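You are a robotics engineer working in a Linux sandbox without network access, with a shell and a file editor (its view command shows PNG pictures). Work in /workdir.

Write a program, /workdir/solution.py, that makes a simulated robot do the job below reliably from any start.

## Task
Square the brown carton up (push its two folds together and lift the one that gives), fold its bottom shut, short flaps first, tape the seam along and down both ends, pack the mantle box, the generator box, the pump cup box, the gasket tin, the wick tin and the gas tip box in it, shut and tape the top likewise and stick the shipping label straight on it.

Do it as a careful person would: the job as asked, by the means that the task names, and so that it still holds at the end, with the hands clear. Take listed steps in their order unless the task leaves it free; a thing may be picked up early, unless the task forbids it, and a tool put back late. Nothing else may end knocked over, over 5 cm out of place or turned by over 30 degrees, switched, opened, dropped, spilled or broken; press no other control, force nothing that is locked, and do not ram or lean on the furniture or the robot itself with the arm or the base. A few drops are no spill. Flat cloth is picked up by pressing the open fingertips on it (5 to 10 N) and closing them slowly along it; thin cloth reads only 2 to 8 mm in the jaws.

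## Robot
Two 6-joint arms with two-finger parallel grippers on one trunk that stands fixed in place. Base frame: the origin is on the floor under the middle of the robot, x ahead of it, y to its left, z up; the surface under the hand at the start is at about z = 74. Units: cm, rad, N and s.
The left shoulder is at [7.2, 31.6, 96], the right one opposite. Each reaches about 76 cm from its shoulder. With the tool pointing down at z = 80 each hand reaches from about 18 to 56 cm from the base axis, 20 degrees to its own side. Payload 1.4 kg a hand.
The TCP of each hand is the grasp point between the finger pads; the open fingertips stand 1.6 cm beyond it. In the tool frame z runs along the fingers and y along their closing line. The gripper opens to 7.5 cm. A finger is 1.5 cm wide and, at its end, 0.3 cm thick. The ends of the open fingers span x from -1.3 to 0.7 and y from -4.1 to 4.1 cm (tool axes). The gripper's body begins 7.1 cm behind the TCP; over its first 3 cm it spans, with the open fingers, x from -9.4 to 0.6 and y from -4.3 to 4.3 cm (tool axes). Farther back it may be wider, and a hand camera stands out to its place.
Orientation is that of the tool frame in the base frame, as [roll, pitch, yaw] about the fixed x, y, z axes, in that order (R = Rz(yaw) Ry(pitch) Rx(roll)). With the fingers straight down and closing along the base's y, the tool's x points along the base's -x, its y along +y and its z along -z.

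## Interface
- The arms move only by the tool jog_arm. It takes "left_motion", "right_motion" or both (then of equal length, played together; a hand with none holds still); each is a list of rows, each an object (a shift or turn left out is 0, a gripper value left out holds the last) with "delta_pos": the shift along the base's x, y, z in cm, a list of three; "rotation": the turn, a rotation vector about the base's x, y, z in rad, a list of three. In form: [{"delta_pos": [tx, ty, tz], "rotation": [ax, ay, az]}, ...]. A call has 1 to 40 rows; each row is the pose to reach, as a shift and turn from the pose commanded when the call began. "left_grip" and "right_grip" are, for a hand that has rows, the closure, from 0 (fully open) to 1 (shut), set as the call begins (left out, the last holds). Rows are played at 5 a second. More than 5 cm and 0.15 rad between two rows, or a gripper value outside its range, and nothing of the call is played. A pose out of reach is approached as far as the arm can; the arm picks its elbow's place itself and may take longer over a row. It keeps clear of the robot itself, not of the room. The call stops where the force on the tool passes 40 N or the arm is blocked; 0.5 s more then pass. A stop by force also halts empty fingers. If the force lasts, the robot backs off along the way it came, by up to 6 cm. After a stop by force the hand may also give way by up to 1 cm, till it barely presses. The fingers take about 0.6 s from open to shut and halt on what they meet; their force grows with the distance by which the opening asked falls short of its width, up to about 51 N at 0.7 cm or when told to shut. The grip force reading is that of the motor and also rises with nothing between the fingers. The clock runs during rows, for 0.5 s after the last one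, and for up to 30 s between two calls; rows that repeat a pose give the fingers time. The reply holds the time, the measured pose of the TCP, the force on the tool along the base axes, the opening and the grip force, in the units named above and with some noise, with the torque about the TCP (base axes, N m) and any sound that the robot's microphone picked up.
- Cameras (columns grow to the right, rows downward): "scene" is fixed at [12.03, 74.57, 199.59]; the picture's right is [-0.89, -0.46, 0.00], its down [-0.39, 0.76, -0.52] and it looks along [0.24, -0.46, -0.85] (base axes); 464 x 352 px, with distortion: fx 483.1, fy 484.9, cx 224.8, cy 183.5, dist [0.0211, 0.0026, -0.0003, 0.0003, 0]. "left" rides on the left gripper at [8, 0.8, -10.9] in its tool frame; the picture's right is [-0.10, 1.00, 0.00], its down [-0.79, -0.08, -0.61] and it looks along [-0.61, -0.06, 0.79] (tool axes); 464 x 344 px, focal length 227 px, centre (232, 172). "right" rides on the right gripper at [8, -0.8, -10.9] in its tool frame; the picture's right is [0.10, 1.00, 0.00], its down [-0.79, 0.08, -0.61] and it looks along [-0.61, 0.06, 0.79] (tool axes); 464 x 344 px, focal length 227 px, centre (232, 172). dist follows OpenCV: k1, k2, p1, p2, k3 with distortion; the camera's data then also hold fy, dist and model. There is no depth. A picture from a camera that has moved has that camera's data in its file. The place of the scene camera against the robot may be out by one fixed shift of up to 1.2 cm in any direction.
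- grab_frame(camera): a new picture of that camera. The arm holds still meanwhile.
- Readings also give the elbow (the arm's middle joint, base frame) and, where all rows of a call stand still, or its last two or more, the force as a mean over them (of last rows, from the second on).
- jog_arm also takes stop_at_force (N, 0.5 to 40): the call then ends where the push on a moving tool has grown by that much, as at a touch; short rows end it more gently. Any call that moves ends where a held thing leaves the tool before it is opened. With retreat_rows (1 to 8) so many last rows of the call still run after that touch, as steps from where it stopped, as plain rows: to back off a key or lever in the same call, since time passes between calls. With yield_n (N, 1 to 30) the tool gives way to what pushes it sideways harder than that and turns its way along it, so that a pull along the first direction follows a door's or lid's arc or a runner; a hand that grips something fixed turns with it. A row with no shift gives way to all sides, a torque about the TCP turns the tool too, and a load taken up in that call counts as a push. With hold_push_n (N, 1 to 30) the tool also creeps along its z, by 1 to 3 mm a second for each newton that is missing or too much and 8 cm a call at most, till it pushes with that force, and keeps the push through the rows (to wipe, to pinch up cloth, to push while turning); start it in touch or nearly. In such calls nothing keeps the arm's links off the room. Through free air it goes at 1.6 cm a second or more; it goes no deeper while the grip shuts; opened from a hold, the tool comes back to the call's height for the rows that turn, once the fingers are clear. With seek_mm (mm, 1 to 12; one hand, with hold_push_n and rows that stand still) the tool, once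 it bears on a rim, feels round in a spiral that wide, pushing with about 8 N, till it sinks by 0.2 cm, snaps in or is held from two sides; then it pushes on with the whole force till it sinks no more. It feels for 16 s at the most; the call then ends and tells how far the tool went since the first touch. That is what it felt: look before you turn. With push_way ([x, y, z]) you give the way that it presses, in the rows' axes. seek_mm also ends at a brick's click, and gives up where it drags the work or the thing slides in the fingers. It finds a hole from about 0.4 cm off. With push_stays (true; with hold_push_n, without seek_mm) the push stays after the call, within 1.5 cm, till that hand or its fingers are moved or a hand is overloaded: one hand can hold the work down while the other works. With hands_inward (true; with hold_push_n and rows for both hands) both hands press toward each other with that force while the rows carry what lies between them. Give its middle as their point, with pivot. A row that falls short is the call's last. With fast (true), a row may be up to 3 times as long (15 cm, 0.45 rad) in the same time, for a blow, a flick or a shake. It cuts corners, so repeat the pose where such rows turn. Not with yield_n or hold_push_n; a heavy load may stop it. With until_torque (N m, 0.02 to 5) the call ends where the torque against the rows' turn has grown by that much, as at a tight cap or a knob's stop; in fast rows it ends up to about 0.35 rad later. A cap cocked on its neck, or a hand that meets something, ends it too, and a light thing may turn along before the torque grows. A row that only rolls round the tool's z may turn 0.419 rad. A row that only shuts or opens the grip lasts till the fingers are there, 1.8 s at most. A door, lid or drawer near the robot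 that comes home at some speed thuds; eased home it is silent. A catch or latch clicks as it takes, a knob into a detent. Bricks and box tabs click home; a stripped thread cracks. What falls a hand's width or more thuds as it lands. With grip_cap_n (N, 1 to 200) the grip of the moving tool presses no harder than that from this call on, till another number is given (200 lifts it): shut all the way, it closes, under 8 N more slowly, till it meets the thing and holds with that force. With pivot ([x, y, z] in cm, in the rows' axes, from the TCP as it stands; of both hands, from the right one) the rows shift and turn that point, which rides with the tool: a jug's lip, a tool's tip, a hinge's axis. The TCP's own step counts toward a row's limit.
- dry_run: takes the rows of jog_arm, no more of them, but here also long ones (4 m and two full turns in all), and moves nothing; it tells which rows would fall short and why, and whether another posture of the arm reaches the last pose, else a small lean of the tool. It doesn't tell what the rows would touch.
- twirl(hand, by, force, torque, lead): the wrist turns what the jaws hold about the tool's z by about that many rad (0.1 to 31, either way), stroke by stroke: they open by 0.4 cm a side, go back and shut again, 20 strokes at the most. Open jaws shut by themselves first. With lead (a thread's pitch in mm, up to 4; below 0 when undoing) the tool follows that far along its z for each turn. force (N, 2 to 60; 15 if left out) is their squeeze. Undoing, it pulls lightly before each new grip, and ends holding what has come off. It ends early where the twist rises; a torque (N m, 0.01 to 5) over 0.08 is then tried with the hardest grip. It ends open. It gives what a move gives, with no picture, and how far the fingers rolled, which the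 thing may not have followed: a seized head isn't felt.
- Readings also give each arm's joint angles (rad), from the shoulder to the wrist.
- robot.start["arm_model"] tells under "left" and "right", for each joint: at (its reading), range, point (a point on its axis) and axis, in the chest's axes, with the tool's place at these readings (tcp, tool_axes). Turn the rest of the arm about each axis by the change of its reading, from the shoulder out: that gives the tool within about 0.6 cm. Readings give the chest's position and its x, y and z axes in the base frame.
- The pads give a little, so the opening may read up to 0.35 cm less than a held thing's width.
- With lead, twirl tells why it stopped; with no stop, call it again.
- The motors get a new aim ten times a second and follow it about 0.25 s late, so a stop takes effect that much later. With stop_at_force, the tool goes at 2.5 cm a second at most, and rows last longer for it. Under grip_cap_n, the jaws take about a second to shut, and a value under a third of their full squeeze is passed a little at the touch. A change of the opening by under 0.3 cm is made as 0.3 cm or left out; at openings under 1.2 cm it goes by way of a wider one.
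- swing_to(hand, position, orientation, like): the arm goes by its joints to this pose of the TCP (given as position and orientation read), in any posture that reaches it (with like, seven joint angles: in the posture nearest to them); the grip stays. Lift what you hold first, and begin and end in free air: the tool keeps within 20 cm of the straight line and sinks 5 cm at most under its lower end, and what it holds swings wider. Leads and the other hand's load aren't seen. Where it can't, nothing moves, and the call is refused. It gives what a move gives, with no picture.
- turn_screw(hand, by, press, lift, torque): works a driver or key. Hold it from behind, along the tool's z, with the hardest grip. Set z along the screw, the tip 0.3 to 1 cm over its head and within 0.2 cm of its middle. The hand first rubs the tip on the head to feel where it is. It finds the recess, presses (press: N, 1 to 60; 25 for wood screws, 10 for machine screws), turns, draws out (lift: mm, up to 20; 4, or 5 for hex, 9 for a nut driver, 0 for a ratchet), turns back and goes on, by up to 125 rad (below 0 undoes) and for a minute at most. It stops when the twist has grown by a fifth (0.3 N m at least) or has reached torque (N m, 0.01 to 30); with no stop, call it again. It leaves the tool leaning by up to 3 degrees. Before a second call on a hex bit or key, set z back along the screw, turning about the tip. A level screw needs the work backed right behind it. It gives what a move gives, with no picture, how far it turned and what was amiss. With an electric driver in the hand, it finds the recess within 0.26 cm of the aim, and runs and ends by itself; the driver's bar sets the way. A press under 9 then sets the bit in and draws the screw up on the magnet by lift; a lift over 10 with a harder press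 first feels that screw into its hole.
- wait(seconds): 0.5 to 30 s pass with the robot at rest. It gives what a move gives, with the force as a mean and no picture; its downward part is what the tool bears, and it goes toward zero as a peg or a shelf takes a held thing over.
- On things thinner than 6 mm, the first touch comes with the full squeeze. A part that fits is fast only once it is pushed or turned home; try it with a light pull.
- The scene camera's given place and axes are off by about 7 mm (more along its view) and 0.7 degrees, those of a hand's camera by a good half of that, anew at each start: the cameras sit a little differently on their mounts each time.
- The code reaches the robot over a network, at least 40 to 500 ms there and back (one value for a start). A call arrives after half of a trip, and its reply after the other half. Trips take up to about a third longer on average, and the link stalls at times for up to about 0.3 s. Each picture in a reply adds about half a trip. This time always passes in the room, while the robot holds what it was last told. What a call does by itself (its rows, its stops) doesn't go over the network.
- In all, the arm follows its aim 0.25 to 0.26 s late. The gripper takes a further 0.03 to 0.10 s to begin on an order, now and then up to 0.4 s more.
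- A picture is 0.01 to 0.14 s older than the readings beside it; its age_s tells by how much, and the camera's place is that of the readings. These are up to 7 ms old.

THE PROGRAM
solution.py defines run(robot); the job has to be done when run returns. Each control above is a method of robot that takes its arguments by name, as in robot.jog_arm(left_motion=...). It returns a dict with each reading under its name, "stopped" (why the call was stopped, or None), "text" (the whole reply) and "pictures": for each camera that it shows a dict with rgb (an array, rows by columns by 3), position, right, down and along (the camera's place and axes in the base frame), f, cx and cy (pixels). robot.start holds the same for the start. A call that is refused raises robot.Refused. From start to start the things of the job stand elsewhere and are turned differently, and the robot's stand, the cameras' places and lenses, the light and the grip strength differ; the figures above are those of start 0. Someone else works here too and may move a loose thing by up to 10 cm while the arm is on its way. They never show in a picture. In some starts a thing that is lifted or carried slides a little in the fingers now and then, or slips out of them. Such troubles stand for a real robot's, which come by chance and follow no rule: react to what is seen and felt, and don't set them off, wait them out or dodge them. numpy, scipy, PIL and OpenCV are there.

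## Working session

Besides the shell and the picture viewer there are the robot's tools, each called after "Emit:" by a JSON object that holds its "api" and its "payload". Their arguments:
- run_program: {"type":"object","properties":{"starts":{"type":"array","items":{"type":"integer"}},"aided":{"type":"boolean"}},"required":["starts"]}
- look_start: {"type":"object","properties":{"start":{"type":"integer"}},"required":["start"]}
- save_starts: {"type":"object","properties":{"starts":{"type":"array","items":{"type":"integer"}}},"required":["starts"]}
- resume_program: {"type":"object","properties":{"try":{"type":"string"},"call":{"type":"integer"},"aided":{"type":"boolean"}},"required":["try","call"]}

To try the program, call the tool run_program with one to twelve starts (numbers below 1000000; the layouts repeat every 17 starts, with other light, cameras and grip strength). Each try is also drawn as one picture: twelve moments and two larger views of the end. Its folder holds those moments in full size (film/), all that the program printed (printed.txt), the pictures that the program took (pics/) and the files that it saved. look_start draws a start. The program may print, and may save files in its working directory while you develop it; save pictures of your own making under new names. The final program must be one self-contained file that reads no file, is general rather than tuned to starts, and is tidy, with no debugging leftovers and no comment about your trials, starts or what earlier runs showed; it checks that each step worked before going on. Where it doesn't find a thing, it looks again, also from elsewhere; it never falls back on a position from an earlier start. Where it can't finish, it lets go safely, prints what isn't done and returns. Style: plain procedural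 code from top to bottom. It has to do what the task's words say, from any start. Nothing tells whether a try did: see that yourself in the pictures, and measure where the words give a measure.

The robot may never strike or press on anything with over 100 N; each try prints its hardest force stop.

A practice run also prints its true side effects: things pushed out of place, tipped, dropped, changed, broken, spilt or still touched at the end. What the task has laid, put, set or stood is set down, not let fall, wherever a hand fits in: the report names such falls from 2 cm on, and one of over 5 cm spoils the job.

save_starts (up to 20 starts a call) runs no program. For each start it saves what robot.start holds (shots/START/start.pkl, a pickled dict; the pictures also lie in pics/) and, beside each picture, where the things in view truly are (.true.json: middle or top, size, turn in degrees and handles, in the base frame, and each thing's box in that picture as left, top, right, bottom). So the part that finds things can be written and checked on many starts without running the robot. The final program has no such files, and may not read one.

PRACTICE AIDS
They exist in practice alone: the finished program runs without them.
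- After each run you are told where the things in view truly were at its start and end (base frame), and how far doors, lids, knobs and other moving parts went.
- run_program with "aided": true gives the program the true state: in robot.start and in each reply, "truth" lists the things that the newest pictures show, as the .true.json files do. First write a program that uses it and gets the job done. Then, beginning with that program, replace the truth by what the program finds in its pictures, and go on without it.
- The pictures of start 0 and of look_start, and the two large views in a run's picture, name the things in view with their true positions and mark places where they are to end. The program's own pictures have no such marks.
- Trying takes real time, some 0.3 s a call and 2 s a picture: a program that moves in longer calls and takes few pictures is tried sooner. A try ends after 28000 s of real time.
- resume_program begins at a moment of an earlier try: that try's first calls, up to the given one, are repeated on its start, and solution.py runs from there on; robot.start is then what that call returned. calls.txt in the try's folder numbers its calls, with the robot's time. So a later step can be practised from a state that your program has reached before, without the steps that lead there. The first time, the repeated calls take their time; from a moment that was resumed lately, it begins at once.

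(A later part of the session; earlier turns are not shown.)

```bash
cd /workdir && cat p/p6_job.py p/p7_fold.py
```

```text
# ---------------------------------------------------------------- looking round

SURVEY = np.array([[0.89, -0.22, 1.59, 1.32, 2.13, -0.49], [0.68, -0.19, 1.93, 1.4, 2.36, -1.0],
                   [1.0, -0.06, 2.47, 1.24, 2.45, -0.47], [0.62, 0.11, 2.37, -0.23, 2.34, -1.66],
                   [0.08, 0.66, 0.88, 1.41, 1.03, -0.98], [0.34, 0.55, 0.97, 1.18, 1.64, 0.56],
                   [0.08, 0.74, 0.95, 1.42, 0.82, 1.33], [-0.22, 0.34, 1.34, 1.13, 1.52, 1.49],
                   [0.08, 0.56, 1.49, 0.59, 0.85, 1.43], [0.06, -0.27, 2.52, 0.27, 1.02, 1.28],
                   [-0.53, -0.58, 2.1, 1.18, 0.96, 0.71], [-0.38, -0.31, 1.56, 1.35, 1.28, 0.3]])
known = {}                        # where things were seen last, or are expected: x, y, heading and more


def survey():
    """Look round with both hands, calibrate the arms on these views and find everything; if need be, again from elsewhere."""
    views = []
    for change in (0, 0.1, -0.1):
        for q in SURVEY:
            swing({hand: [forward(hand, q + change * vec(0.5, -0.5, 0, -0.5, 1, -2))[:2]] for hand in SIDE},
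                  jaws=dict.fromkeys(SIDE, OPEN), hold=3)
            views = views[-31:] + [look(hand) for hand in SIDE]
        try:
            calibrate(views)
            balance(views)
            return take_stock(views)
        except Trouble as trouble:
            last_trouble = trouble
    raise last_trouble


def take_stock(views):
    def note(name, found, least=0.25):
        if found[1] < least:
            raise Trouble('the %s is not to be seen' % name)
        known[name] = found[0]

    coloured = [name for name in ORDER if ORDER[name][0] in HUES]
    for name in coloured:
        note(name, find_item(name, views, GRID[..., 1] > 0), least_score(name))
    middle = np.median([known[name] for name in coloured], axis=0)
    note('order board', find_board(ORDER_BOARD, views, within(middle, 9), range(0, 180, 4)))
    for name in ORDER.keys() - coloured:
        note(name, find_item(name, views, inside(ORDER_BOARD, known['order board'])), least_score(name))
    note('gun', find_gun(views, GRID[..., 1] < 0))
    note('label', find_label(views, within(known['gun'][:2] - (14, 10), 16)))
    note('tool board', find_board(TOOL_BOARD, views, within(known['label'][:2] + (0.5, 8.5), 4), known['label'][2] + np.arange(-6, 7, 2)))
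    known['sheet'] = sheet_foot(views)
    known['table edge'] = known['tool board'][0] - 19.5
    note('flat carton', find_flat(views, room_map() > 0))


def room_map():
    """How far each cell between the boards is from them."""
    between_boards = (GRID[..., 1] > known['tool board'][1]) & (GRID[..., 1] < known['order board'][1])
    free = between_boards & ~inside(ORDER_BOARD, known['order board']) & ~inside(TOOL_BOARD, known['tool board'])
    return CELL * (cv2.distanceTransform(free.astype(np.uint8), cv2.DIST_L2, 5) - cv2.distanceTransform(1 - free.astype(np.uint8), cv2.DIST_L2, 5))


def free_place(outline, wish, room=1.5):
    """The place beside the wished one where an outline has so much room between the boards, or the most."""
    rim = np.vstack([np.linspace(a, b, 40) for a, b in zip(outline, np.roll(outline, 1, 0))]) @ turn(Z, wish[2]).T
    shifts = np.arange(-20, 20, 0.25)
    cells = (rim[:, :2] + wish[:2] + shifts[:, None, None] * Y[:2] - GRID[0, 0, :2]) / CELL
    rooms = sample(room_map(), cells[..., ::-1]).min(1)
    return wish + shifts[np.argmax(np.minimum(rooms, room) - 0.01 * np.abs(shifts))] * Y


def frame(place, z=0):
    """Middle, forward axis and left axis of something that lies level."""
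    return vec(place[0], place[1], z), direction(place[2]), direction(place[2] + 90)


# ---------------------------------------------------------------- squaring the carton

def see_flat():
    for offset in (vec(-14, 19, 33), vec(-20, 14, 38), vec(-8, 22, 30)):
        views = watch(frame(known['flat carton'], TABLE)[0], offset=offset)
        place, score = fit(placed(FLAT_CARTON), known['flat carton'], [1.5, 1.5, 4], views, 'tan')
        if score < 0.33:
            place, score = find_flat(views, room_map() > 0)
        if score > 0.33:
            known['flat carton'] = vec(place[0], place[1], wrapped(place[2]))
            return known['flat carton']
    raise Trouble('the flat carton is not to be seen')


def drag_flat(start, goal):
    """Press a finger of each hand on the flat carton and slide it, keeping off the boards."""
    mean = (start[2] + goal[2]) / 2
    apart = min(13, 10.3 / max(0.1, abs(sin(mean))))
    way = [start] + [free_place(FLAT, place) for place in np.linspace(start, goal, 7)[1:-1]] + [goal]

    def spot(hand, place):
        return frame(place, 75)[0] + turn(Z, place[2] - mean) @ vec(0, apart * SIDE[hand], 0)

    def press(place, up=0, force=0, drag=0):
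        def waypoint(hand):
            p, along = spot(hand, place) + up * Z, unit(spot(hand, goal) - spot(hand, start))
            return leaning(hand, p, tool(tilted(outward(hand, p), 10), -X), drag * along - force * Z)
        return waypoint

    swing({hand: [press(start, 5)(hand)] for hand in SIDE}, jaws=dict.fromkeys(SIDE, 0))
    both(press(start, 1.2), step=1)
    both(press(start), press(start, 0, 7), step=0.4)
    both(*[press(place, 0, 7, 3) for place in way], step=0.9, hold=2)
    both(press(goal), press(goal, 6), step=1.5)


def lay_out():
    """Bring the flat carton to where both hands can work on it. Large turns are made in steps, near the table's edge."""
    for _ in range(12):
        place = see_flat()
        if abs(place[2]) > 35:
            x = max(39, known['table edge'] + 11)
            goal = free_place(FLAT, vec(x, place[1], place[2] - (35 if abs(place[0] - x) < 3 else 10) * np.sign(place[2])))
        else:
            goal = free_place(FLAT, vec(min(51, known['sheet'] - 13.3), place[1], 0))
        if (np.abs(place - goal) < (1.5, 2, 5)).all():
            return
        drag_flat(place, goal)
        known['flat carton'] = goal
    raise Trouble('the flat carton does not slide into place')


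def on_flap(ahead, left, pitch):
    """Axes for jaws that take the flat carton's near flap by its faces."""
    return tool(tilted(ahead, 90 - pitch) * cos(12) + left * sin(12), -left)


def hook_flap():
    """Get a finger of the right hand under the upper layer's long flap while the left holds the carton, and grip it."""
    for _ in range(4):
        middle, ahead, left = frame(known['flat carton'], TABLE)
        R = on_flap(ahead, left, 33)

        def finger(along, up, force=ZERO, R=R, opening=OPEN):
            return tipped(middle - 6.5 * left + along * ahead + up * Z + (opening / 2 + 0.3) * R[:, 1] * np.sign(R[2, 1]), R, force)

        def pin(aside, up, force=0):
            return leaning('left', middle + (aside - 0.5) * left + 2.5 * ahead + up * Z, tool(0.45 * ahead - 0.9 * left - Z, -ahead), -force * Z)

        swing({'left': [pin(12, 10)], 'right': [finger(-13, 9)]}, jaws={'left': 0, 'right': OPEN})
        move({'left': [pin(0, 3)], 'right': [finger(-14, 2.5)]}, step=1.5)
        move({'left': [pin(0, 0.8), pin(0, 0.8, 12)], 'right': [finger(-14, 0.5), finger(-14, -0.9)]}, step=0.35, hold=1)
        floor = pose('right')[0][2] - finger(0, 0)[0][2]
        go('right', finger(-14, floor + 0.6), finger(-13, floor + 0.15), finger(-11, floor + 0.25), step=0.4)
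        edge = (pose('right')[0] - finger(0, 0)[0]) @ ahead
        go('right', finger(edge + 0.1, floor + 1.4, ahead + Z), finger(edge + 3, floor + 0.9, 4 * ahead + Z), step=0.4)
        depth = (pose('right')[0] - finger(0, 0)[0]) @ ahead
        go('right', finger(depth, floor + 0.7), step=0.4)
        go('left', pin(0, 0.8), pin(0, 4), pin(12, 10), step=2)
        go('right', finger(depth + 1.2, floor + 7.5, R=on_flap(ahead, left, 29), opening=0.4), jaws=0, step=1, hold=4)
        if 0.12 < width('right') < 0.45:
            return
        go('right', finger(depth, floor + 1.5), finger(-14.5, 1.5), finger(-14, 9), jaws=OPEN, step=0.8)
        lay_out()
    raise Trouble('the flap of the flat carton cannot be gripped')


def square_up():
    """Press the two folds toward each other and raise the upper layer, on past square because the card springs back."""
    _, ahead, left = frame(known['flat carton'])
    far = level(pose('right')[0]) + TABLE * Z + 24.7 * left + 23.5 * ahead            # where the left fold meets the table
    shift = far[1] - free_place(rectangle(25, 22), vec(far[0] - 12.5, min(far[1], 8) - 11, 0))[1] - 11

    def opened(angle, push=0, gap=0, up=0):
        pitch, bend = np.interp(angle, [15, 75], [24, 0]), np.interp(angle, [30, 75, 100, 130], [0, 12, 10, 13])
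        along, normal = np.array([ahead, Z]) @ turn(left, pitch).T
        fold = far - 12.9 * along - np.interp(angle, [30, 90], [0, shift]) * left + CARD * normal
        held = fold - (15 * cos(angle) + 9.5) * left - 12 * along + (15 * sin(angle) + 0.4 + 7 * sin(bend)) * normal
        stop = fold - 2 * along
        force = push * unit(held - stop + np.interp(angle, [0, 40], [4, 0]) * normal)
        R = tool(0.4 * ahead - np.interp(angle, [40, 100], [0.05, 0.8]) * left - Z, -ahead)
        tip = stop + (0.6 + gap) * left + R[:, 2] * min(stop[2] - 74.5, 3) / -R[2, 2]
        twist = turn(ahead, np.interp(angle, [2, 15, 40, 65], [0, 6, 6, 0]))
        return {'left': tipped(tip + up * Z, R, force),
                'right': (held, twist @ on_flap(ahead, left, pitch + bend), -force - np.interp(angle, [70, 100], [0, 7]) * Z)}.get

    swing({'left': [opened(2, gap=3.5, up=7)('left')], 'right': [opened(2)('right')]})
    go('left', opened(2, gap=3)('left'), step=1.5)
    go('left', opened(2)('left'), step=0.6)
    both(opened(2, 6), step=0.6)
    both(*[opened(angle, push) for angle, push in ((15, 7), (30, 8), (50, 8), (65, 7), (80, 6), (100, 4))], step=0.7, hold=2)
    both(opened(100, gap=5, up=4), opened(110, gap=12, up=10), opened(128, gap=17, up=18), step=1, hold=2)
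    go('right', opened(110)('right'), opened(90)('right')[:2], step=1.2)
    if width('right') < 0.12:
        raise Trouble('the carton slipped from the fingers')


def stand_up():
    """Hang the squared carton from its flap, turn it lengthwise and set it down bottom up."""
    def held(pitch, yaw):
        return turn(Z, -yaw) @ turn(Y, pitch) @ on_flap(X, Y, 0)

    known['carton'], known['rim'] = np.r_[folding_place(), 0, 0, 0, 0, -5], BOTTOM_UP
    middle, ahead, left = frame(known['carton'], 99.2)
    p, end, R = aim['right'][0], middle + ahead - 8.4 * left, held(96, 90 - known['carton'][2])
    go('right', (p + 7 * Z, held(25, 0)), (vec(39, p[1], 106), held(60, 0)), (vec(35, p[1] - 3, 105), held(76, 35)),
       (vec(38, end[1], 105), R), (end + 3 * Z, lean('right', end + 3 * Z, R, 0.04)), step=1.5, angle=0.07)
    go('right', (end, R), step=0.5, hold=2)
    grip('right', 3)
    go('right', (end + vec(-3, 0, 6), turn(Y, -10) @ R))
    see_carton((2, 2, 4, 10, 4, 4, 4, 6))


# ---------------------------------------------------------------- folding the flaps

FAR, NEAR, LEFT, RIGHT = range(4)
BOTTOM_UP, UPRIGHT = 91.65, 84.3          # height of the upper creases


def see_carton(spread=(1.5, 1.5, 5, 1.5, 3, 3, 3, 3), hands=SIDE):
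    """Look where the standing carton is and how its flaps stand."""
    model, views = open_carton(known['rim']), []
    for offset in (vec(-15, 24, 26), vec(-22, 20, 32), vec(-6, 27, 28)):
        views += watch(frame(known['carton'], known['rim'])[0], hands, offset)
        place, score = fit(model, known['carton'], spread, views, 'tan', 24)
        if score < 0.2:
            starts = [known['carton'] + np.r_[x, y, np.zeros(6)] for x in (-7, 0, 7) for y in (-7, 0, 7)]
            rough = best_fit(model, starts, np.maximum(spread, (3, 3, 10, 0, 0, 0, 0, 0)), views, 'tan', 20)[0]
            place, score = best_fit(model, [place, rough], spread, views, 'tan', 24)
        if score > 0.165:
            known['carton'] = place
            return views
    raise Trouble('the carton is not to be seen')


def see_flap(side, expected):
    """Look how far a flap that was just worked on stands folded."""
    def evidence(angle):
        corners, faces = open_carton(known['rim'])(np.where(np.arange(8) == 4 + side, angle, known['carton']))
        face = faces[4 + side]
        spots = spots_along(corners, list(zip(face[1:], face[2:] + face[:1])), 48)
        return support(corners[None], faces, spots, views, 'tan', 2)[0] + 0.06 * (angle > expected - 12)

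    before, known['carton'][4 + side] = known['carton'][4 + side], expected
    views = see_carton()
    known['carton'][4 + side] = max(np.arange(before, min(expected + 32, 96), 3), key=evidence)


def folding_place():
    """Near where the carton will be taped, with its near wall on the table."""
    ahead = max(0, known['table edge'] - 30)
    return free_place(rectangle(25, 17), vec(41.5 + ahead, -6 + ahead, 6), 1)


def off_place(place, tolerance):
    """Whether the carton stands too far from a place."""
    return (np.abs(known['carton'][:3] - place) > tolerance).any()


def hinge(side, place=None):
    """The middle of a flap's crease, and the outward normal of the wall under it."""
    place = known['carton'] if place is None else place
    middle, ahead, left = frame(place, known['rim'])
    across, sign = direction(place[2] + 90 + place[3]), 1 if side in (FAR, LEFT) else -1
    if side in (FAR, NEAR):
        return middle + sign * (HALF_LENGTH + CARD / 2) * ahead - CARD * Z, sign * cross(across, Z)
    return middle + sign * (HALF_WIDTH + CARD / 2) * across, sign * left


def on_arc(side, angle, radius, off=0):
    """A point on a flap that is folded by the angle, or so far off its outer face."""
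    crease, out = hinge(side)
    return crease + radius * (Z * cos(angle) - out * sin(angle)) + off * (out * cos(angle) + Z * sin(angle))


def lead(sides, places):
    """Take the carton by upright flaps, one for each hand, and lead it through the places."""
    def edge(hand, place, up=0):
        crease, out = hinge(sides[hand], place)
        along = cross(out, Z) * (1 if sides[hand] == LEFT else -1)
        back = 3 if sides[hand] == NEAR else 0
        p = crease + (6.4 + up) * Z - (back + 0.5 * up) * along
        options = [(p, tool(tilted(along, pitch), -along)) for pitch in range(20 + 3 * back, 56, 3)]
        return max(options, key=lambda option: min(margin(hand, *option), 0.08))

    start = known['carton']
    swing({hand: [edge(hand, start, 6) if hand in sides else parked(hand)] for hand in SIDE}, jaws=dict.fromkeys(sides, 5))
    move({hand: [edge(hand, start)] for hand in sides}, step=0.8)
    move({hand: [edge(hand, start)] for hand in sides}, jaws=dict.fromkeys(sides, 0), hold=4, grip_cap_n=200)
    if all(width(hand) > 0.12 for hand in sides):
        move({hand: [edge(hand, place, 0.3) for place in places] for hand in sides}, step=0.7, angle=0.04, hold=2)
        known['carton'] = np.r_[places[-1], start[4:]]
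    move({hand: [edge(hand, known['carton'])] for hand in sides}, jaws=dict.fromkeys(sides, 3), hold=3)
    move({hand: [edge(hand, known['carton'], 6)] for hand in sides})
    see_carton((1.2, 1.2, 4, 2 * len(sides) - 1, 4, 4, 5, 5))


def carry_to(place):
    lead({'left': LEFT} if known['carton'][1] + place[1] > -4 else {'right': RIGHT}, [np.r_[place, known['carton'][3]]])


def true_up():
    """Work the walls to and fro till they stay square."""
    for _ in range(4):
        if abs(known['carton'][3]) < 4:
            return
        past = -13 * np.sign(known['carton'][3])
        lead({'left': NEAR, 'right': RIGHT}, [np.r_[folding_place(), shear] for shear in (past, 0)])
    raise Trouble('the carton does not stay square')


def brace(hand, side, gap=0, up=0, force=0, place=None):
    """Fingertips against a wall, just under its crease."""
    crease, out = hinge(side, place)
    own = direction(heading(out) + 90) * np.sign(direction(heading(out) + 90)[1]) * SIDE[hand]
    if side == FAR:
        R, normal = tool(out - 0.28 * own - Z, -out), unit(out + Z)
        return leaning(hand, crease - 1.5 * own + 2.1 * R[:, 2] + (0.8 + gap) * normal + up * Z, R, -0.8 * force * normal)
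    if side == NEAR:
        R, p = tool(-1.1 * out - 0.2 * own - Z, own), crease + (0.4 + gap) * out + (up - 1) * Z
    else:
        R, p = tool(-(1.5 if known['rim'] == BOTTOM_UP else 1.2) * out + 0.05 * up * X - Z, -Z), crease + (0.4 + gap) * out + (up - 1.8) * Z
    return leaning(hand, p + 0.4 * up * SIDE[hand] * Y, R, -force * out)


def slide_to(place):
    """Clamp the long walls and slide the carton."""
    def clamp(where, gap=0, up=0, force=0):
        return lambda hand: brace(hand, LEFT if hand == 'left' else RIGHT, gap, up, force, where)

    start, goal = known['carton'], np.r_[place, known['carton'][3:]]
    swing({hand: [clamp(start, 2.5, 11)(hand)] for hand in SIDE}, jaws=dict.fromkeys(SIDE, 6))
    both(clamp(start, 2.5), step=2)
    both(clamp(start), clamp(start, 0, 0, 4), clamp(goal, 0, 0, 4), clamp(goal), step=0.5, angle=0.03, hold=2)
    both(clamp(goal, 2.5), clamp(goal, 2.5, 11))
    known['carton'] = goal
    see_carton()


def fold_far_flap():
    """The left hand bears on the flap's edge and then on its face, while the right backs the near wall."""
    _, ahead, left = frame(known['carton'])

    def pull(angle):
        return np.interp(angle, [30, 50, 70, 90], [0, 2.4, 1.6, 0])

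    def finger(angle, up=0, share=1):
        z = unit(np.interp(angle, [0, 40, 90], [0.95, 0.9, 0.35]) * ahead - 0.45 * left - Z)
        R, force = tool(z, left), -share * (np.interp(angle, [0, 10, 30, 60, 90, 110], [7, 8, 6, 4.5, 5.5, 7]) * Z + pull(angle) * ahead)
        if angle <= 40:
            return on_arc(FAR, angle, FLAP) + z + 0.4 * R[:, 1] * np.sign(R[2, 1]) + up * Z, R, force
        return leaning('left', on_arc(FAR, angle, np.interp(angle, [80, 120], [5.7, 5]), 0.4) + up * Z, R, force)

    swing({'right': [brace('right', NEAR, 3, 11)], 'left': [finger(0, 5, 0)]}, jaws=dict.fromkeys(SIDE, 0))
    move({'right': [brace('right', NEAR, 2.5), brace('right', NEAR)], 'left': [finger(0, 4, 0), finger(0, 3, 0)]}, step=1.3)
    angles = range(0, 121, 10)
    move({'left': [finger(0, 0, 0)] + [finger(angle) for angle in angles],
          'right': [brace('right', NEAR, force=0.8 * pull(angle)) for angle in (0, *angles)]}, step=0.6, hold=2)
    move({'left': [finger(100, 0, 0.4), finger(90, 0, 0), finger(80, 4, 0), finger(60, 9, 0)],
          'right': [brace('right', NEAR, gap, up) for gap, up in ((1, 0), (2, 0), (4, 5), (4, 11))]}, step=1.5)


def fold_flap(side):
    """One hand pushes the flap over while the other backs the opposite wall."""
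    long = side != NEAR
    hand, other = ('left', 'right') if side == LEFT else ('right', 'left')
    crease, out = hinge(side)
    if long:                       # a level finger keeps its hold on the flap, so that the carton cannot tip
        way, camera = direction(-76 * SIDE[hand]), 0.6 * X - Z
        strokes = [(-0.5, 5, 82, 1, 0), (0.8, 5, 82, 7.5, 3.5), (2.5, 4.9, 80, 7, 4), (4, 4.3, 68, 4.5, 4.5), (4.9, 2.6, 52, 1.5, 5.5),
                   (5.2, -0.4, 36, 0, 6.5)]
    else:
        way, camera = unit(0.4 * Y - out), out
        strokes = [(-0.5, 6.2, 57, 1, 0), (0.8, 6.2, 57, 5.5, 0.3), (2.8, 5.5, 54, 5, 1.3), (4.3, 4.4, 50, 3.4, 2.6), (5, 2.6, 45, 1.1, 4.1),
                   (5.2, 0.4, 38, 0, 4.9)]

    def finger(inward, up, pitch, push=0, press=0):
        return leaning(hand, crease - inward * out + up * Z, tool(tilted(way, pitch), camera), -push * out - press * Z)

    def backing(gap, up=0, push=0):
        return brace(other, side ^ 1, gap, up, 0.9 * push)

    swing({hand: [finger(-4, 11, 55)], other: [backing(2.5, 11)]}, jaws={hand: 0, other: 6 if long else 0})
    move({hand: [finger(-3, *strokes[0][1:3])], other: [backing(2.5)]}, step=2)
    move({hand: [finger(*stroke) for stroke in strokes],
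          other: [backing(gap, 0, stroke[3]) for stroke, gap in zip(strokes, (0, 0, 0, 0, 1, 2))]}, step=0.6, angle=0.05, hold=2)
    move({hand: [finger(5, 2, 40), finger(2.5, 5.5, 45), finger(-1, 11, 45)], other: [backing(2.5, up) for up in (0, 2, 11)]}, step=1.5)


def crease_flap(side):
    """Pinch a folded short flap against its own wall, so that it springs back no higher than level."""
    crease, out = hinge(side)
    left = frame(known['carton'])[2]

    def jaws(depth, inward, force=0):
        p, R, _ = leaning('right', crease - 3.6 * left - depth * Z, tool(-Z - 0.06 * left, -left))
        slant = max(depth, 0) * (R[:, 2] @ out) / -R[2, 2]
        return p + (0.7 * slant - inward) * out, R, -force * Z

    swing({'right': [jaws(-11, 1.3)], 'left': [parked('left')]}, jaws={'right': 5.2})
    go('right', jaws(-5, 1.3))
    for depth, inward, opening in ((-1.2, 1.3, 5.2), (-1.2, 1.1, 6.4), (2.4, 1.1, 6.4), (2.4, 1.1, 4.4), (4.9, 1.2, 4.4), (4.9, 0.8, 2)):
        go('right', jaws(depth, inward, 2.5), jaws=opening, step=0.6, hold=2)
    for depth, opening in ((4.6, 4.6), (3.4, 5.6), (1.8, 6.6), (-2, OPEN)):
        go('right', aim['right'][:2], jaws(depth, 1.3), jaws=opening, step=0.4)
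    go('right', jaws(-11, 1.3))


def fold_flaps():
    """Short flaps first. Each step is chosen from how the flaps are seen to stand."""
    for _ in range(24):
        angles = known['carton'][4:]
        untouched = max(angles[LEFT], angles[RIGHT]) < 20
        creased = min(angles[FAR], angles[NEAR]) >= 74
        wanted = taping_place() - (1.1, 0, 0.5) if creased else folding_place()      # the long flaps push it on a little
        if untouched and off_place(wanted, (1.2, 1.5, 3) if creased else (3, 3, 9)):
            carry_to(wanted)
            continue
        for side, least, expected, work in ((FAR, 40, 70, lambda _: fold_far_flap()), (NEAR, 35, 50, fold_flap),
                                            (NEAR, 74 * untouched, 88, crease_flap), (FAR, 74 * untouched, 88, crease_flap),
                                            (LEFT, 38, 50, fold_flap), (RIGHT, 38, 50, fold_flap)):
            if angles[side] < least:
                work(side)
                see_flap(side, expected)
                break
        else:
            return
        if side == LEFT and known['carton'][4 + LEFT] < 20:                         # it has jammed on a short flap
            crease_flap(FAR)
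            see_carton()
            crease_flap(NEAR)
            see_carton()
    raise Trouble('the flaps do not fold')
```

```bash
cd /workdir && cat p/p8_tape.py p/p8b_fetch.py
```

```text
# ---------------------------------------------------------------- taping

GUN_GRIP = vec(-19.3, 3.08, -0.4), tool(tilted(X, 15), -X)           # the hand on the handle, from the roller, in the gun's axes
GUN_SAG = 0.8                     # by so much the upright gun hangs lower than it was gripped
DROOP = 16                        # the roller's sideways shift, over the relative growth of the handle in the picture

# Places of the roller: along the seam, above the top, the handle's tilt, and the force forward and down.
FAR_WALL = [(14, -5.2, 6, 0, 0), (12.7, -5.2, 6, 0, 0), (12.7, -5.2, 5, -6, 0)]
FAR_EDGE = [(12.7, -1.3, 14, -6, 0), (12.7, -0.5, 15, -3, 0), (11.8, 1.2, 15, -1.5, 0), (9, 1.4, 15, 0, 0), (9, 1.1, 15, 0, 9)]
SEAM = [(3, 1.1, 28, -1, 9), (-2.5, 1.1, 44, -1, 9)]
NEAR_EDGE = [(-11, 1.1, 47, -1, 7), (-11.3, 1.1, 49, 0, 0), (-13.3, 0, 50, 0, 0), (-13.9, -2.6, 50, 0, 0), (-12.55, -2.9, 50, 0, 0)]


def last_tab():
    """Down the near wall; raising the handle there brings the blade onto the tape."""
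    low = -5.8 if known['rim'] == UPRIGHT else -7
    return [(-12.55, -2.9, 50, 6, 0), (-12.55, low, 50, 6, 0), (-12.55, low, 28, 6, 0), (-12.55, low, 28, 0, 0), (-16.5, low, 22, 0, 0)]


def top_frame(place=None):
    return frame(known['carton'] if place is None else place, known['rim'] + CARD)


def lying(place, up=0):
    """The hand's waypoint on the gun as that lies on its side."""
    axes = turn(Z, place[2])
    return frame(place, GUN_MIDDLE + up)[0] + axes @ (GUN_GRIP[0] + GUN_SAG * X), axes @ GUN_GRIP[1]


def rolling(along, up, tilt, push=0, press=0, aside=0, place=None):
    """The hand's waypoint with the gun's roller over the seam. The gun may turn a little where the arm needs that."""
    middle, ahead, left = top_frame(known['seam'] if place is None else place)
    roller, nose = middle + along * ahead + aside * left + up * Z, tilted(ahead, tilt)
    options = []
    for angle in sorted(np.linspace(-6.5, np.interp(along, (0, 11), (10, 1)), 16), key=abs):
        axes = turn(Z, angle + 0.6 * aside) @ np.array([nose, cross(nose, left), -left]).T
        waypoint = roller + axes @ GUN_GRIP[0], axes @ GUN_GRIP[1], push * ahead - press * Z
        options.append((margin('right', *waypoint), waypoint))
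        if options[-1][0] > 0.06:
            break
    return max(options, key=lambda option: option[0])[1]


def taping_room(place):
    """The right arm's least margin in taping the carton at a place."""
    return min(margin('right', *rolling(*spot, place=place)) for spot in (FAR_WALL[0], NEAR_EDGE[3], *last_tab()[1::3]))


def taping_place():
    """The middle of the few places where the right arm can draw the gun over the whole seam."""
    key = 'taping place', known['rim']
    if key not in known:
        y = free_place(rectangle(25, 17), vec(42, -6, 11), 1)[1]
        places = np.array([[(x, y, angle) for angle in range(2, 21, 2)] for x in max(38, known['table edge'] + 4) + np.arange(9)])
        rooms = np.minimum(np.apply_along_axis(taping_room, 2, places), 0.06)
        worst = cv2.erode(rooms, np.ones((3, 3))) + cv2.blur(np.maximum(rooms, -0.05), (3, 5))
        known[key] = places[1:-1, 1:-1].reshape(-1, 3)[worst[1:-1, 1:-1].argmax()]
    return known[key]


def straddle(up, force=0, back=0, aside=0):
    """The left hand's fingertips on either side of the seam."""
    middle, ahead, left = top_frame()
    way = unit(ahead - 0.25 * left)
    return tipped(middle - (0.5 + back) * ahead + aside * left + up * Z, tool(tilted(way, 38 + 1.5 * up), -way), -force * Z)


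def dab(along, aside, up, force=0):
    """The left hand's fingertips on the shut carton."""
    middle, ahead, left = top_frame()
    return leaning('left', middle + along * ahead + aside * left + up * Z, tool(tilted(direction(-80), 35), -Z), -force * Z)


def see_gun():
    views = []
    for offset in (vec(-16, -6, 26), vec(-22, -14, 32), vec(-8, -14, 30)):
        middle, nose, _ = frame(known['gun'], GUN_MIDDLE)
        views += watch(middle - 16 * nose, ['right'], offset)
        place, score = find_gun(views, within(known['gun'], 14 + 6 * (len(views) - 1)))
        if score > 0.4:
            known['gun'] = place
            return
    raise Trouble('the tape gun is not to be seen')


def handle_breadth():
    """How broad the held handle looks at its tail, which comes nearer to the camera as the gun droops in the fingers."""
    red = colour_map(look('right'), 'red')[4:40]
    return max(1, np.median(sum((np.cumprod(half > 0.1, axis=1) * half).sum(1) for half in (red[:, 237::-1], red[:, 238:]))))


def holds_gun():
    if not grips('right') or not 1.7 < width('right') < 3.6:
        load['right'] = (0, ZERO, ZERO)
    return load['right'][0] > 0


def carry(*waypoints, **options):
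    """Move the hand with the gun in it."""
    go('right', *waypoints, **options)
    if not holds_gun():
        raise Slipped('the tape gun slipped from the fingers')


def take_gun():
    for _ in range(5):
        see_gun()
        p, R = lying(known['gun'])
        above = p - 3 * X + 9 * Z, turn(Y, -15) @ R
        swing({'right': [above], 'left': [parked('left')]}, hold=3)
        place, score = fit(placed(GUN), known['gun'], [0.5, 0.5, 1.5], [look('right')], 'red')
        if score < 0.3 or np.abs(place - known['gun']).max() > 2:
            continue
        known.setdefault('gun home', known['gun'])
        go('right', (p - 3 * R[:, 2] + Z, R), jaws=6, step=1.5, grip_cap_n=200)
        go('right', (p, R), step=0.6, hold=2)
        settle('right', 0.25)
        grip('right', 0, hold=5)
        known['handle'] = handle_breadth()
        offset, axes = GUN_GRIP
        load['right'] = (5, (vec(-14, 4, 0) - offset) @ axes, -offset @ axes)
        if holds_gun() and width('right') < 2.55:
            return carry((p + 3 * Z, R), (p + 11 * Z, R), step=0.8, hold=2)
        load['right'] = (0, ZERO, ZERO)
        grip('right', OPEN)
        go('right', above)
    raise Trouble('the tape gun cannot be picked up')


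def above_gun(place):
    p, R = lying(place, 19)
    return p - 4 * X, turn(Y, -12) @ R


def lay_down(p, R):
    """Lower the gun and let go of it. It lands early if it has slid in the fingers."""
    settle('right')
    carry((p + 0.3 * Z, R), step=0.6)
    p = p + max(0, pose('right')[0][2] - p[2] - 0.7) * Z
    load['right'] = (0, ZERO, ZERO)
    go('right', (p, R), hold=8)
    grip('right', width('right') + 3.1)
    go('right', (p - 3 * R[:, 2] + Z, R), over('right', p - 3 * R[:, 2], R, 13))


def put_gun():
    known['gun'] = home = known['gun home']
    carry(*by_joints('right', aim['right'], above_gun(home), lying(home, 8)), step=2.5, hold=2)
    lay_down(*lying(home))


def release_flaps():
    go('left', straddle(1.3, 3), straddle(5.5), straddle(10), jaws=OPEN, step=0.8)


def hold_flaps():
    """Press both long flaps flat with the left hand, a fingertip on each."""
    for _ in range(4):
        swing({'left': [straddle(10)]}, jaws={'left': OPEN})
        go('left', straddle(5.5))
        go('left', straddle(3, 1), straddle(1.3, 6), step=0.5)
        go('left', straddle(1.3, 7), jaws=4.5, hold=3)
        if go('left', straddle(0, 13), hold=1) and (pose('left')[0] - aim['left'][0])[2] < 1:
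            known['carton'][4:] = 90
            return
        release_flaps()
        see_carton(hands=['left'])
    raise Trouble('the long flaps do not lie flat')


def draw_to(place):
    """Slide the carton along its length by the pressed flaps, pulling harder till it follows."""
    shift = place[0] - known['carton'][0]
    if abs(shift) < 1.3:
        return
    swing({'right': [parked('right')]})
    hold_flaps()
    (p, R, force), start, way = aim['left'], pose('left')[0], np.sign(shift) * top_frame()[1]
    for pull in (3, 5, 7, 9):
        go('left', (p + abs(shift) * way, R, force + pull * way), step=0.4, hold=2)
        moved = (pose('left')[0] - start) @ way
        if moved > abs(shift) - 0.5:
            break
    known['carton'][:2] += moved * way[:2]
    go('left', (p + moved * way, R, force))
    release_flaps()
    see_shut()


def see_shut():
    """Look at the carton when its long flaps may be taped down or may have sprung back."""
    known['carton'][4 + LEFT:] = 65
    see_carton((1, 1, 3, 1, 1, 1, 18, 18))


def roll(places):
    """Lead the roller through the places; gives what was heard on the way."""
    heard.clear()
    carry(*[rolling(*place) for place in places], step=0.5, angle=0.05, hold=2)
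    return set(heard)


def start_tape():
    """Roll up the far wall. Tells whether the tape was heard to run, which it does only close to the seam's line."""
    sounds = roll(FAR_WALL)
    (p, R), (middle, ahead, _) = pose('right'), top_frame(known['seam'])
    known['seam'][:2] += np.clip((p + R @ load['right'][2] - middle) @ ahead - 13, -1.2, 1.2) * ahead[:2]
    if 'rip' in sounds | roll([(12.7, -3.3, 7.5, -6, 0)]):
        return True
    roll([(13.7, -3.3, 7.5)])
    return False


def lay_tape(aside):
    """Notes whether the tape took hold and was heard to be cut at its end, and only there."""
    hold_flaps()
    left = top_frame()[2]
    known['carton'][:2] -= (0.5 if known['rim'] == BOTTOM_UP else 0.1) * left[:2]          # pressing the flaps shoves the empty carton
    known['seam'] = known['carton'][:3] + aside * left
    route = [rolling(16, 6.5, 55, aside=-19), rolling(15, 2.5, 28, aside=-10), rolling(15, -1.5, 16)]
    carry(*by_joints('right', aim['right'], above_gun(known['gun']), *route), step=2, hold=2)
    droop = DROOP * math.log(handle_breadth() / known['handle'])
    known['seam'] -= droop * left
    if not -1.5 < droop < 4 or taping_room(known['seam']) < -0.14 or not start_tape():
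        carry(*by_joints('right', aim['right'], *route[::-1]), step=2)
        release_flaps()
        swing({'left': [parked('left')]})
        return
    sounds = roll(FAR_EDGE)
    go('left', straddle(0), straddle(2.4, 0, 2, 1), straddle(3.4, 0, 2, 12), dab(3, 17, 6), step=1.5)
    sounds |= roll(SEAM)
    go('left', dab(7.5, 2, 3), dab(7.5, 0.5, 1.5), jaws=0, step=2)
    go('left', dab(7.5, 0.5, 0), dab(7.5, 0.5, 0, 11), step=0.5)
    sounds |= roll(NEAR_EDGE)
    known['tape cut'] = any('snap' in roll(last_tab()[first:]) for first in (0, 1)) and 'snap' not in sounds
    go('left', dab(7.5, 0.5, 0), dab(7.5, 4, 4), dab(3, 22, 8), step=2)
    carry(*by_joints('right', aim['right'], rolling(-15, 2.5, 30), rolling(-8, 5.5, 40), rolling(10, 7.5, 60, aside=-8)), step=2.5)


def tape_contrasts():
    """By how much the seam's line is redder than the card beside it, at spots on the top and down the near wall."""
    views = see_carton((1.5, 1, 4, 0.5, 0.1, 0.1, 2, 2))
    middle, ahead, left = top_frame()
    spots = [(middle + along * ahead, Z) for along in (9, 4.5, 0, -4.5, -9)]
    spots += [(middle - (HALF_LENGTH + CARD) * ahead - depth * Z, -ahead) for depth in (1.5, 3)]
    points, normals = (np.array(part) for part in zip(*spots))
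    contrasts = []
    for view in views + watch(points[-1], ['left'], 12 * left - 14 * ahead + 14 * Z):
        sights = view['camera'][0] - points
        facing = (sights * normals).sum(1) > 0.22 * np.linalg.norm(sights, axis=1)
        pixels = project(view['camera'], points[:, None] + np.outer((-1, 0, 1, -6, -5, -4.2, 4.2, 5, 6), left))
        excess = view['rgb'] @ np.float32([math.exp(-white[view['hand']][0]), -1, 0])
        redness = np.log(sample(cv2.GaussianBlur(excess, (0, 0), 1.2), pixels).clip(0) + 6)
        contrasts.append((redness[:, :3].mean(1) - np.median(redness[:, 3:], axis=1)) * facing * sample(view['free'], pixels).min(1))
    return np.max(contrasts, axis=0)


def tape_seam():
    """Each new try begins with a new grip on the gun."""
    for aside in (0, 0, -1, 1, 0):
        for shift in (draw_to, slide_to) * 2:
            place = known['carton'][:3]
            if taping_room(place) < 0.01 or taping_room(place + (0.5, -1, 1)) < -0.12:
                shift(taping_place())
        known['tape cut'] = False
        try:
            take_gun()
            lay_tape(aside)
            put_gun()
        except Slipped:
            withdraw('right')
            withdraw('left')
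            fetch_gun()
        if known['tape cut'] and tape_contrasts().min() > 0.25:
            return
        see_shut()
    raise Trouble('the tape does not hold')




# ---------------------------------------------------------------- a gun that has fallen

# The gun's parts about the middle of its handle.
HANDLE, TAPE_ROLL = prism(rectangle(12.6, 2.15), -1.4, 1.4), prism(circle(11) + vec(12.35, 2.78, 0), -2.4, 2.4)
ROLLER = vec(22.85, -3.08, 0)
GUN_HULL = np.vstack([HANDLE[0], TAPE_ROLL[0], prism(rectangle(3, 3) + ROLLER, -2.9, 2.9)[0]])

# Per roll that the gun can rest at: the rise of its nose there, and the rise and roll to let go of it at, from where it tips on.
RESTS = {0: (0, 0, 0), 180: (0, 20, -103), -90: (22, 20, -55), 90: (6, 6, 55)}


def gun_axes(yaw, rise, roll):
    return turn(Z, yaw) @ turn(Y, -rise) @ turn(X, roll)


def tumbled(solid):
    """The model of a part of the gun: the handle's middle, and the gun's heading, rise and roll."""
    return lambda x: (solid[0] @ gun_axes(*x[3:]).T + x[:3], solid[1])


def find_handle(views):
    return likeliest(overhead(views, 'red', 77.5), rectangle(12.6, 2.4), range(0, 180, 9), ~inside(ORDER_BOARD, known['order board'], 2))


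def find_fallen_gun(views):
    """The red handle tells where the gun lies, and the roll of tape which way round."""
    x, y, angle, _ = find_handle(views)
    options = []
    for end, roll in itertools.product((0, 180), RESTS):
        place, score = fit(tumbled(HANDLE), (x, y, 77.3, angle + end, RESTS[roll][0], roll), (1.2, 1.2, 1, 5, 5, 3), views, 'red', 12)
        options.append((score + fit(tumbled(TAPE_ROLL), place, (0.4, 0.4, 0.4, 2, 3, 8), views, 'orange', 8)[1], score, place))
    return max(options, key=lambda option: option[0])[1:]


def see_fallen_gun():
    x, y = known['table edge'], known['gun home'][1] + 10
    views = []
    for target, back in (((x + 20, y - 5), 8), ((x + 2, y + 4), 0), ((x + 36, y + 4), 16), ((64, -4), 16)):
        views += watch(frame((*target, 0), TABLE)[0], ['right'], vec(-back, 0, 38))
        guess = find_handle(views)
        if guess[3] > 0.3:
            middle = frame(guess, 77)[0]
            close = [watch(middle, ['right'], vec(-max(0, 0.4 * (middle[0] - 30)), side, 34))[0] for side in (-5, 7)]
            score, place = find_fallen_gun(close)
            if score > 0.3:
                return place
    raise Trouble('the fallen tape gun is not to be seen')


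def floor_under(points):
    """The height of what lies under the points, or close beside them."""
    things = ((TOOL_BOARD, known['tool board'], 0, BOARD), (rectangle(17, 12), known['label'], 1, FEEDER_TOP),
              (rectangle(23, 16), known['carton'], 1.5, known['rim'] + 6))
    heights = [np.where(inside(outline, place, room, points), top, TABLE) for outline, place, room, top in things]
    return np.max(heights + [200 * ((points[:, 1] < known['label'][1] - 8) | (points[:, 0] > known['sheet']))], axis=0)


def has_room(p, R, carried=np.zeros((0, 3))):
    """Whether the right hand can be at a pose, with points that it carries."""
    points = p + np.vstack([HAND_CORNERS, carried]) @ R.T
    return (points[:, 2] > floor_under(points) + 1).all() and margin('right', p, R) > 0.04


def grips_on_gun(place):
    """The ways to take the handle from above: the hand's pose, and the same in the gun's axes once that has settled in the jaws."""
    axes, roll = gun_axes(*place[3:]), min(RESTS, key=lambda roll: abs(wrapped(roll - place[5])))
    up = turn(X, -roll) @ Z
    for side, pitch, along, facing in itertools.product((0, 12, -12), (15, 0, 30, -15, 45, -30, 60, -45), (3.5, 1, -2), (1, -1)):
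        held = along * X - 0.4 * up, tool(X * sin(pitch) - up * cos(pitch), -facing * X)
        p, R = place[:3] + axes @ held[0], axes @ turn(X, side) @ held[1]
        clear = np.linalg.norm(held[0] + held[1] @ vec(-9.4, 0, -7.1) - TAPE_ROLL[0].mean(0)) > (9 if roll % 180 else 6)
        if clear and has_room(p, R) and has_room(p - 4 * R[:, 2], R):
            yield (p, R), held, roll


def rests_for_gun(roll):
    """Poses to let go of the gun at, the nearest to its home first."""
    home = known['gun home']
    middle = frame(home)[0] - turn(Z, home[2]) @ (ROLLER - 8 * X)
    places = itertools.product(range(-120, 121, 20), (0, 4, -4, 8, -8, 12), (0, 3, 6, 9, 12))
    for yaw, ahead, aside in sorted(places, key=lambda place: abs(place[0]) / 5 + abs(place[1]) + place[2]):
        axes = gun_axes(home[2] + yaw, *RESTS[roll][1:])
        p = middle + vec(ahead, aside, 0) - 8 * level(axes[:, 0])
        points = p + GUN_HULL @ axes.T
        floor = floor_under(points)
        if floor.max() <= BOARD and p[0] > known['table edge'] + 3:
            yield p + (floor - points[:, 2]).max() * Z, axes


def plan_fetch(place):
    """The hand's poses to pick the gun up at, to carry it through and to lay it down at."""
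    options = list(grips_on_gun(place))
    for middle, axes in rests_for_gun(options[0][2]) if options else ():
        for pick, (offset, R), _ in options:
            rest = middle + axes @ offset, axes @ R
            for height in (10, 17, 26) if has_room(*rest) else ():
                way = by_joints('right', *[(p + height * Z, lean('right', p + height * Z, S, 0.05)) for p, S in (pick, rest)])
                if all(has_room(*waypoint, (GUN_HULL - offset) @ R) for waypoint in way):
                    return pick, [(pick[0] + height * Z, lean('right', pick[0] + height * Z, pick[1], 0.05))] + way, rest
    raise Trouble('the fallen tape gun is out of reach')


def fetch_gun():
    """Bring the gun back to its place, hub up. That may take several grips."""
    see_shut()
    for _ in range(5):
        place, home = see_fallen_gun(), known['gun home']
        axes = gun_axes(*place[3:])
        known['gun'] = np.r_[(place[:3] + axes @ ROLLER)[:2], wrapped(place[3])]
        if axes[2, 2] > 0.98 and (np.abs(known['gun'] - home) < (3, 3, 9)).all():
            return
        (p, R), way, rest = plan_fetch(place)
        swing({'right': [way[0]]}, jaws={'right': 6}, grip_cap_n=200)
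        go('right', (p - 4 * R[:, 2], R))
        go('right', (p, R), step=0.6, hold=2)
        grip('right', 0, hold=5)
        load['right'] = (5, (place[:3] + axes @ vec(8.85, 0.9, 0) - p) @ R, ZERO)
        try:
            carry((p + 3 * Z, R), way[0], step=0.8)
            carry(*way[1:], (rest[0] + 5 * Z, rest[1]), step=1.5, angle=0.06, hold=2)
            lay_down(*rest)
        except Slipped:
            withdraw('right')
    raise Trouble('the tape gun cannot be put back')
```

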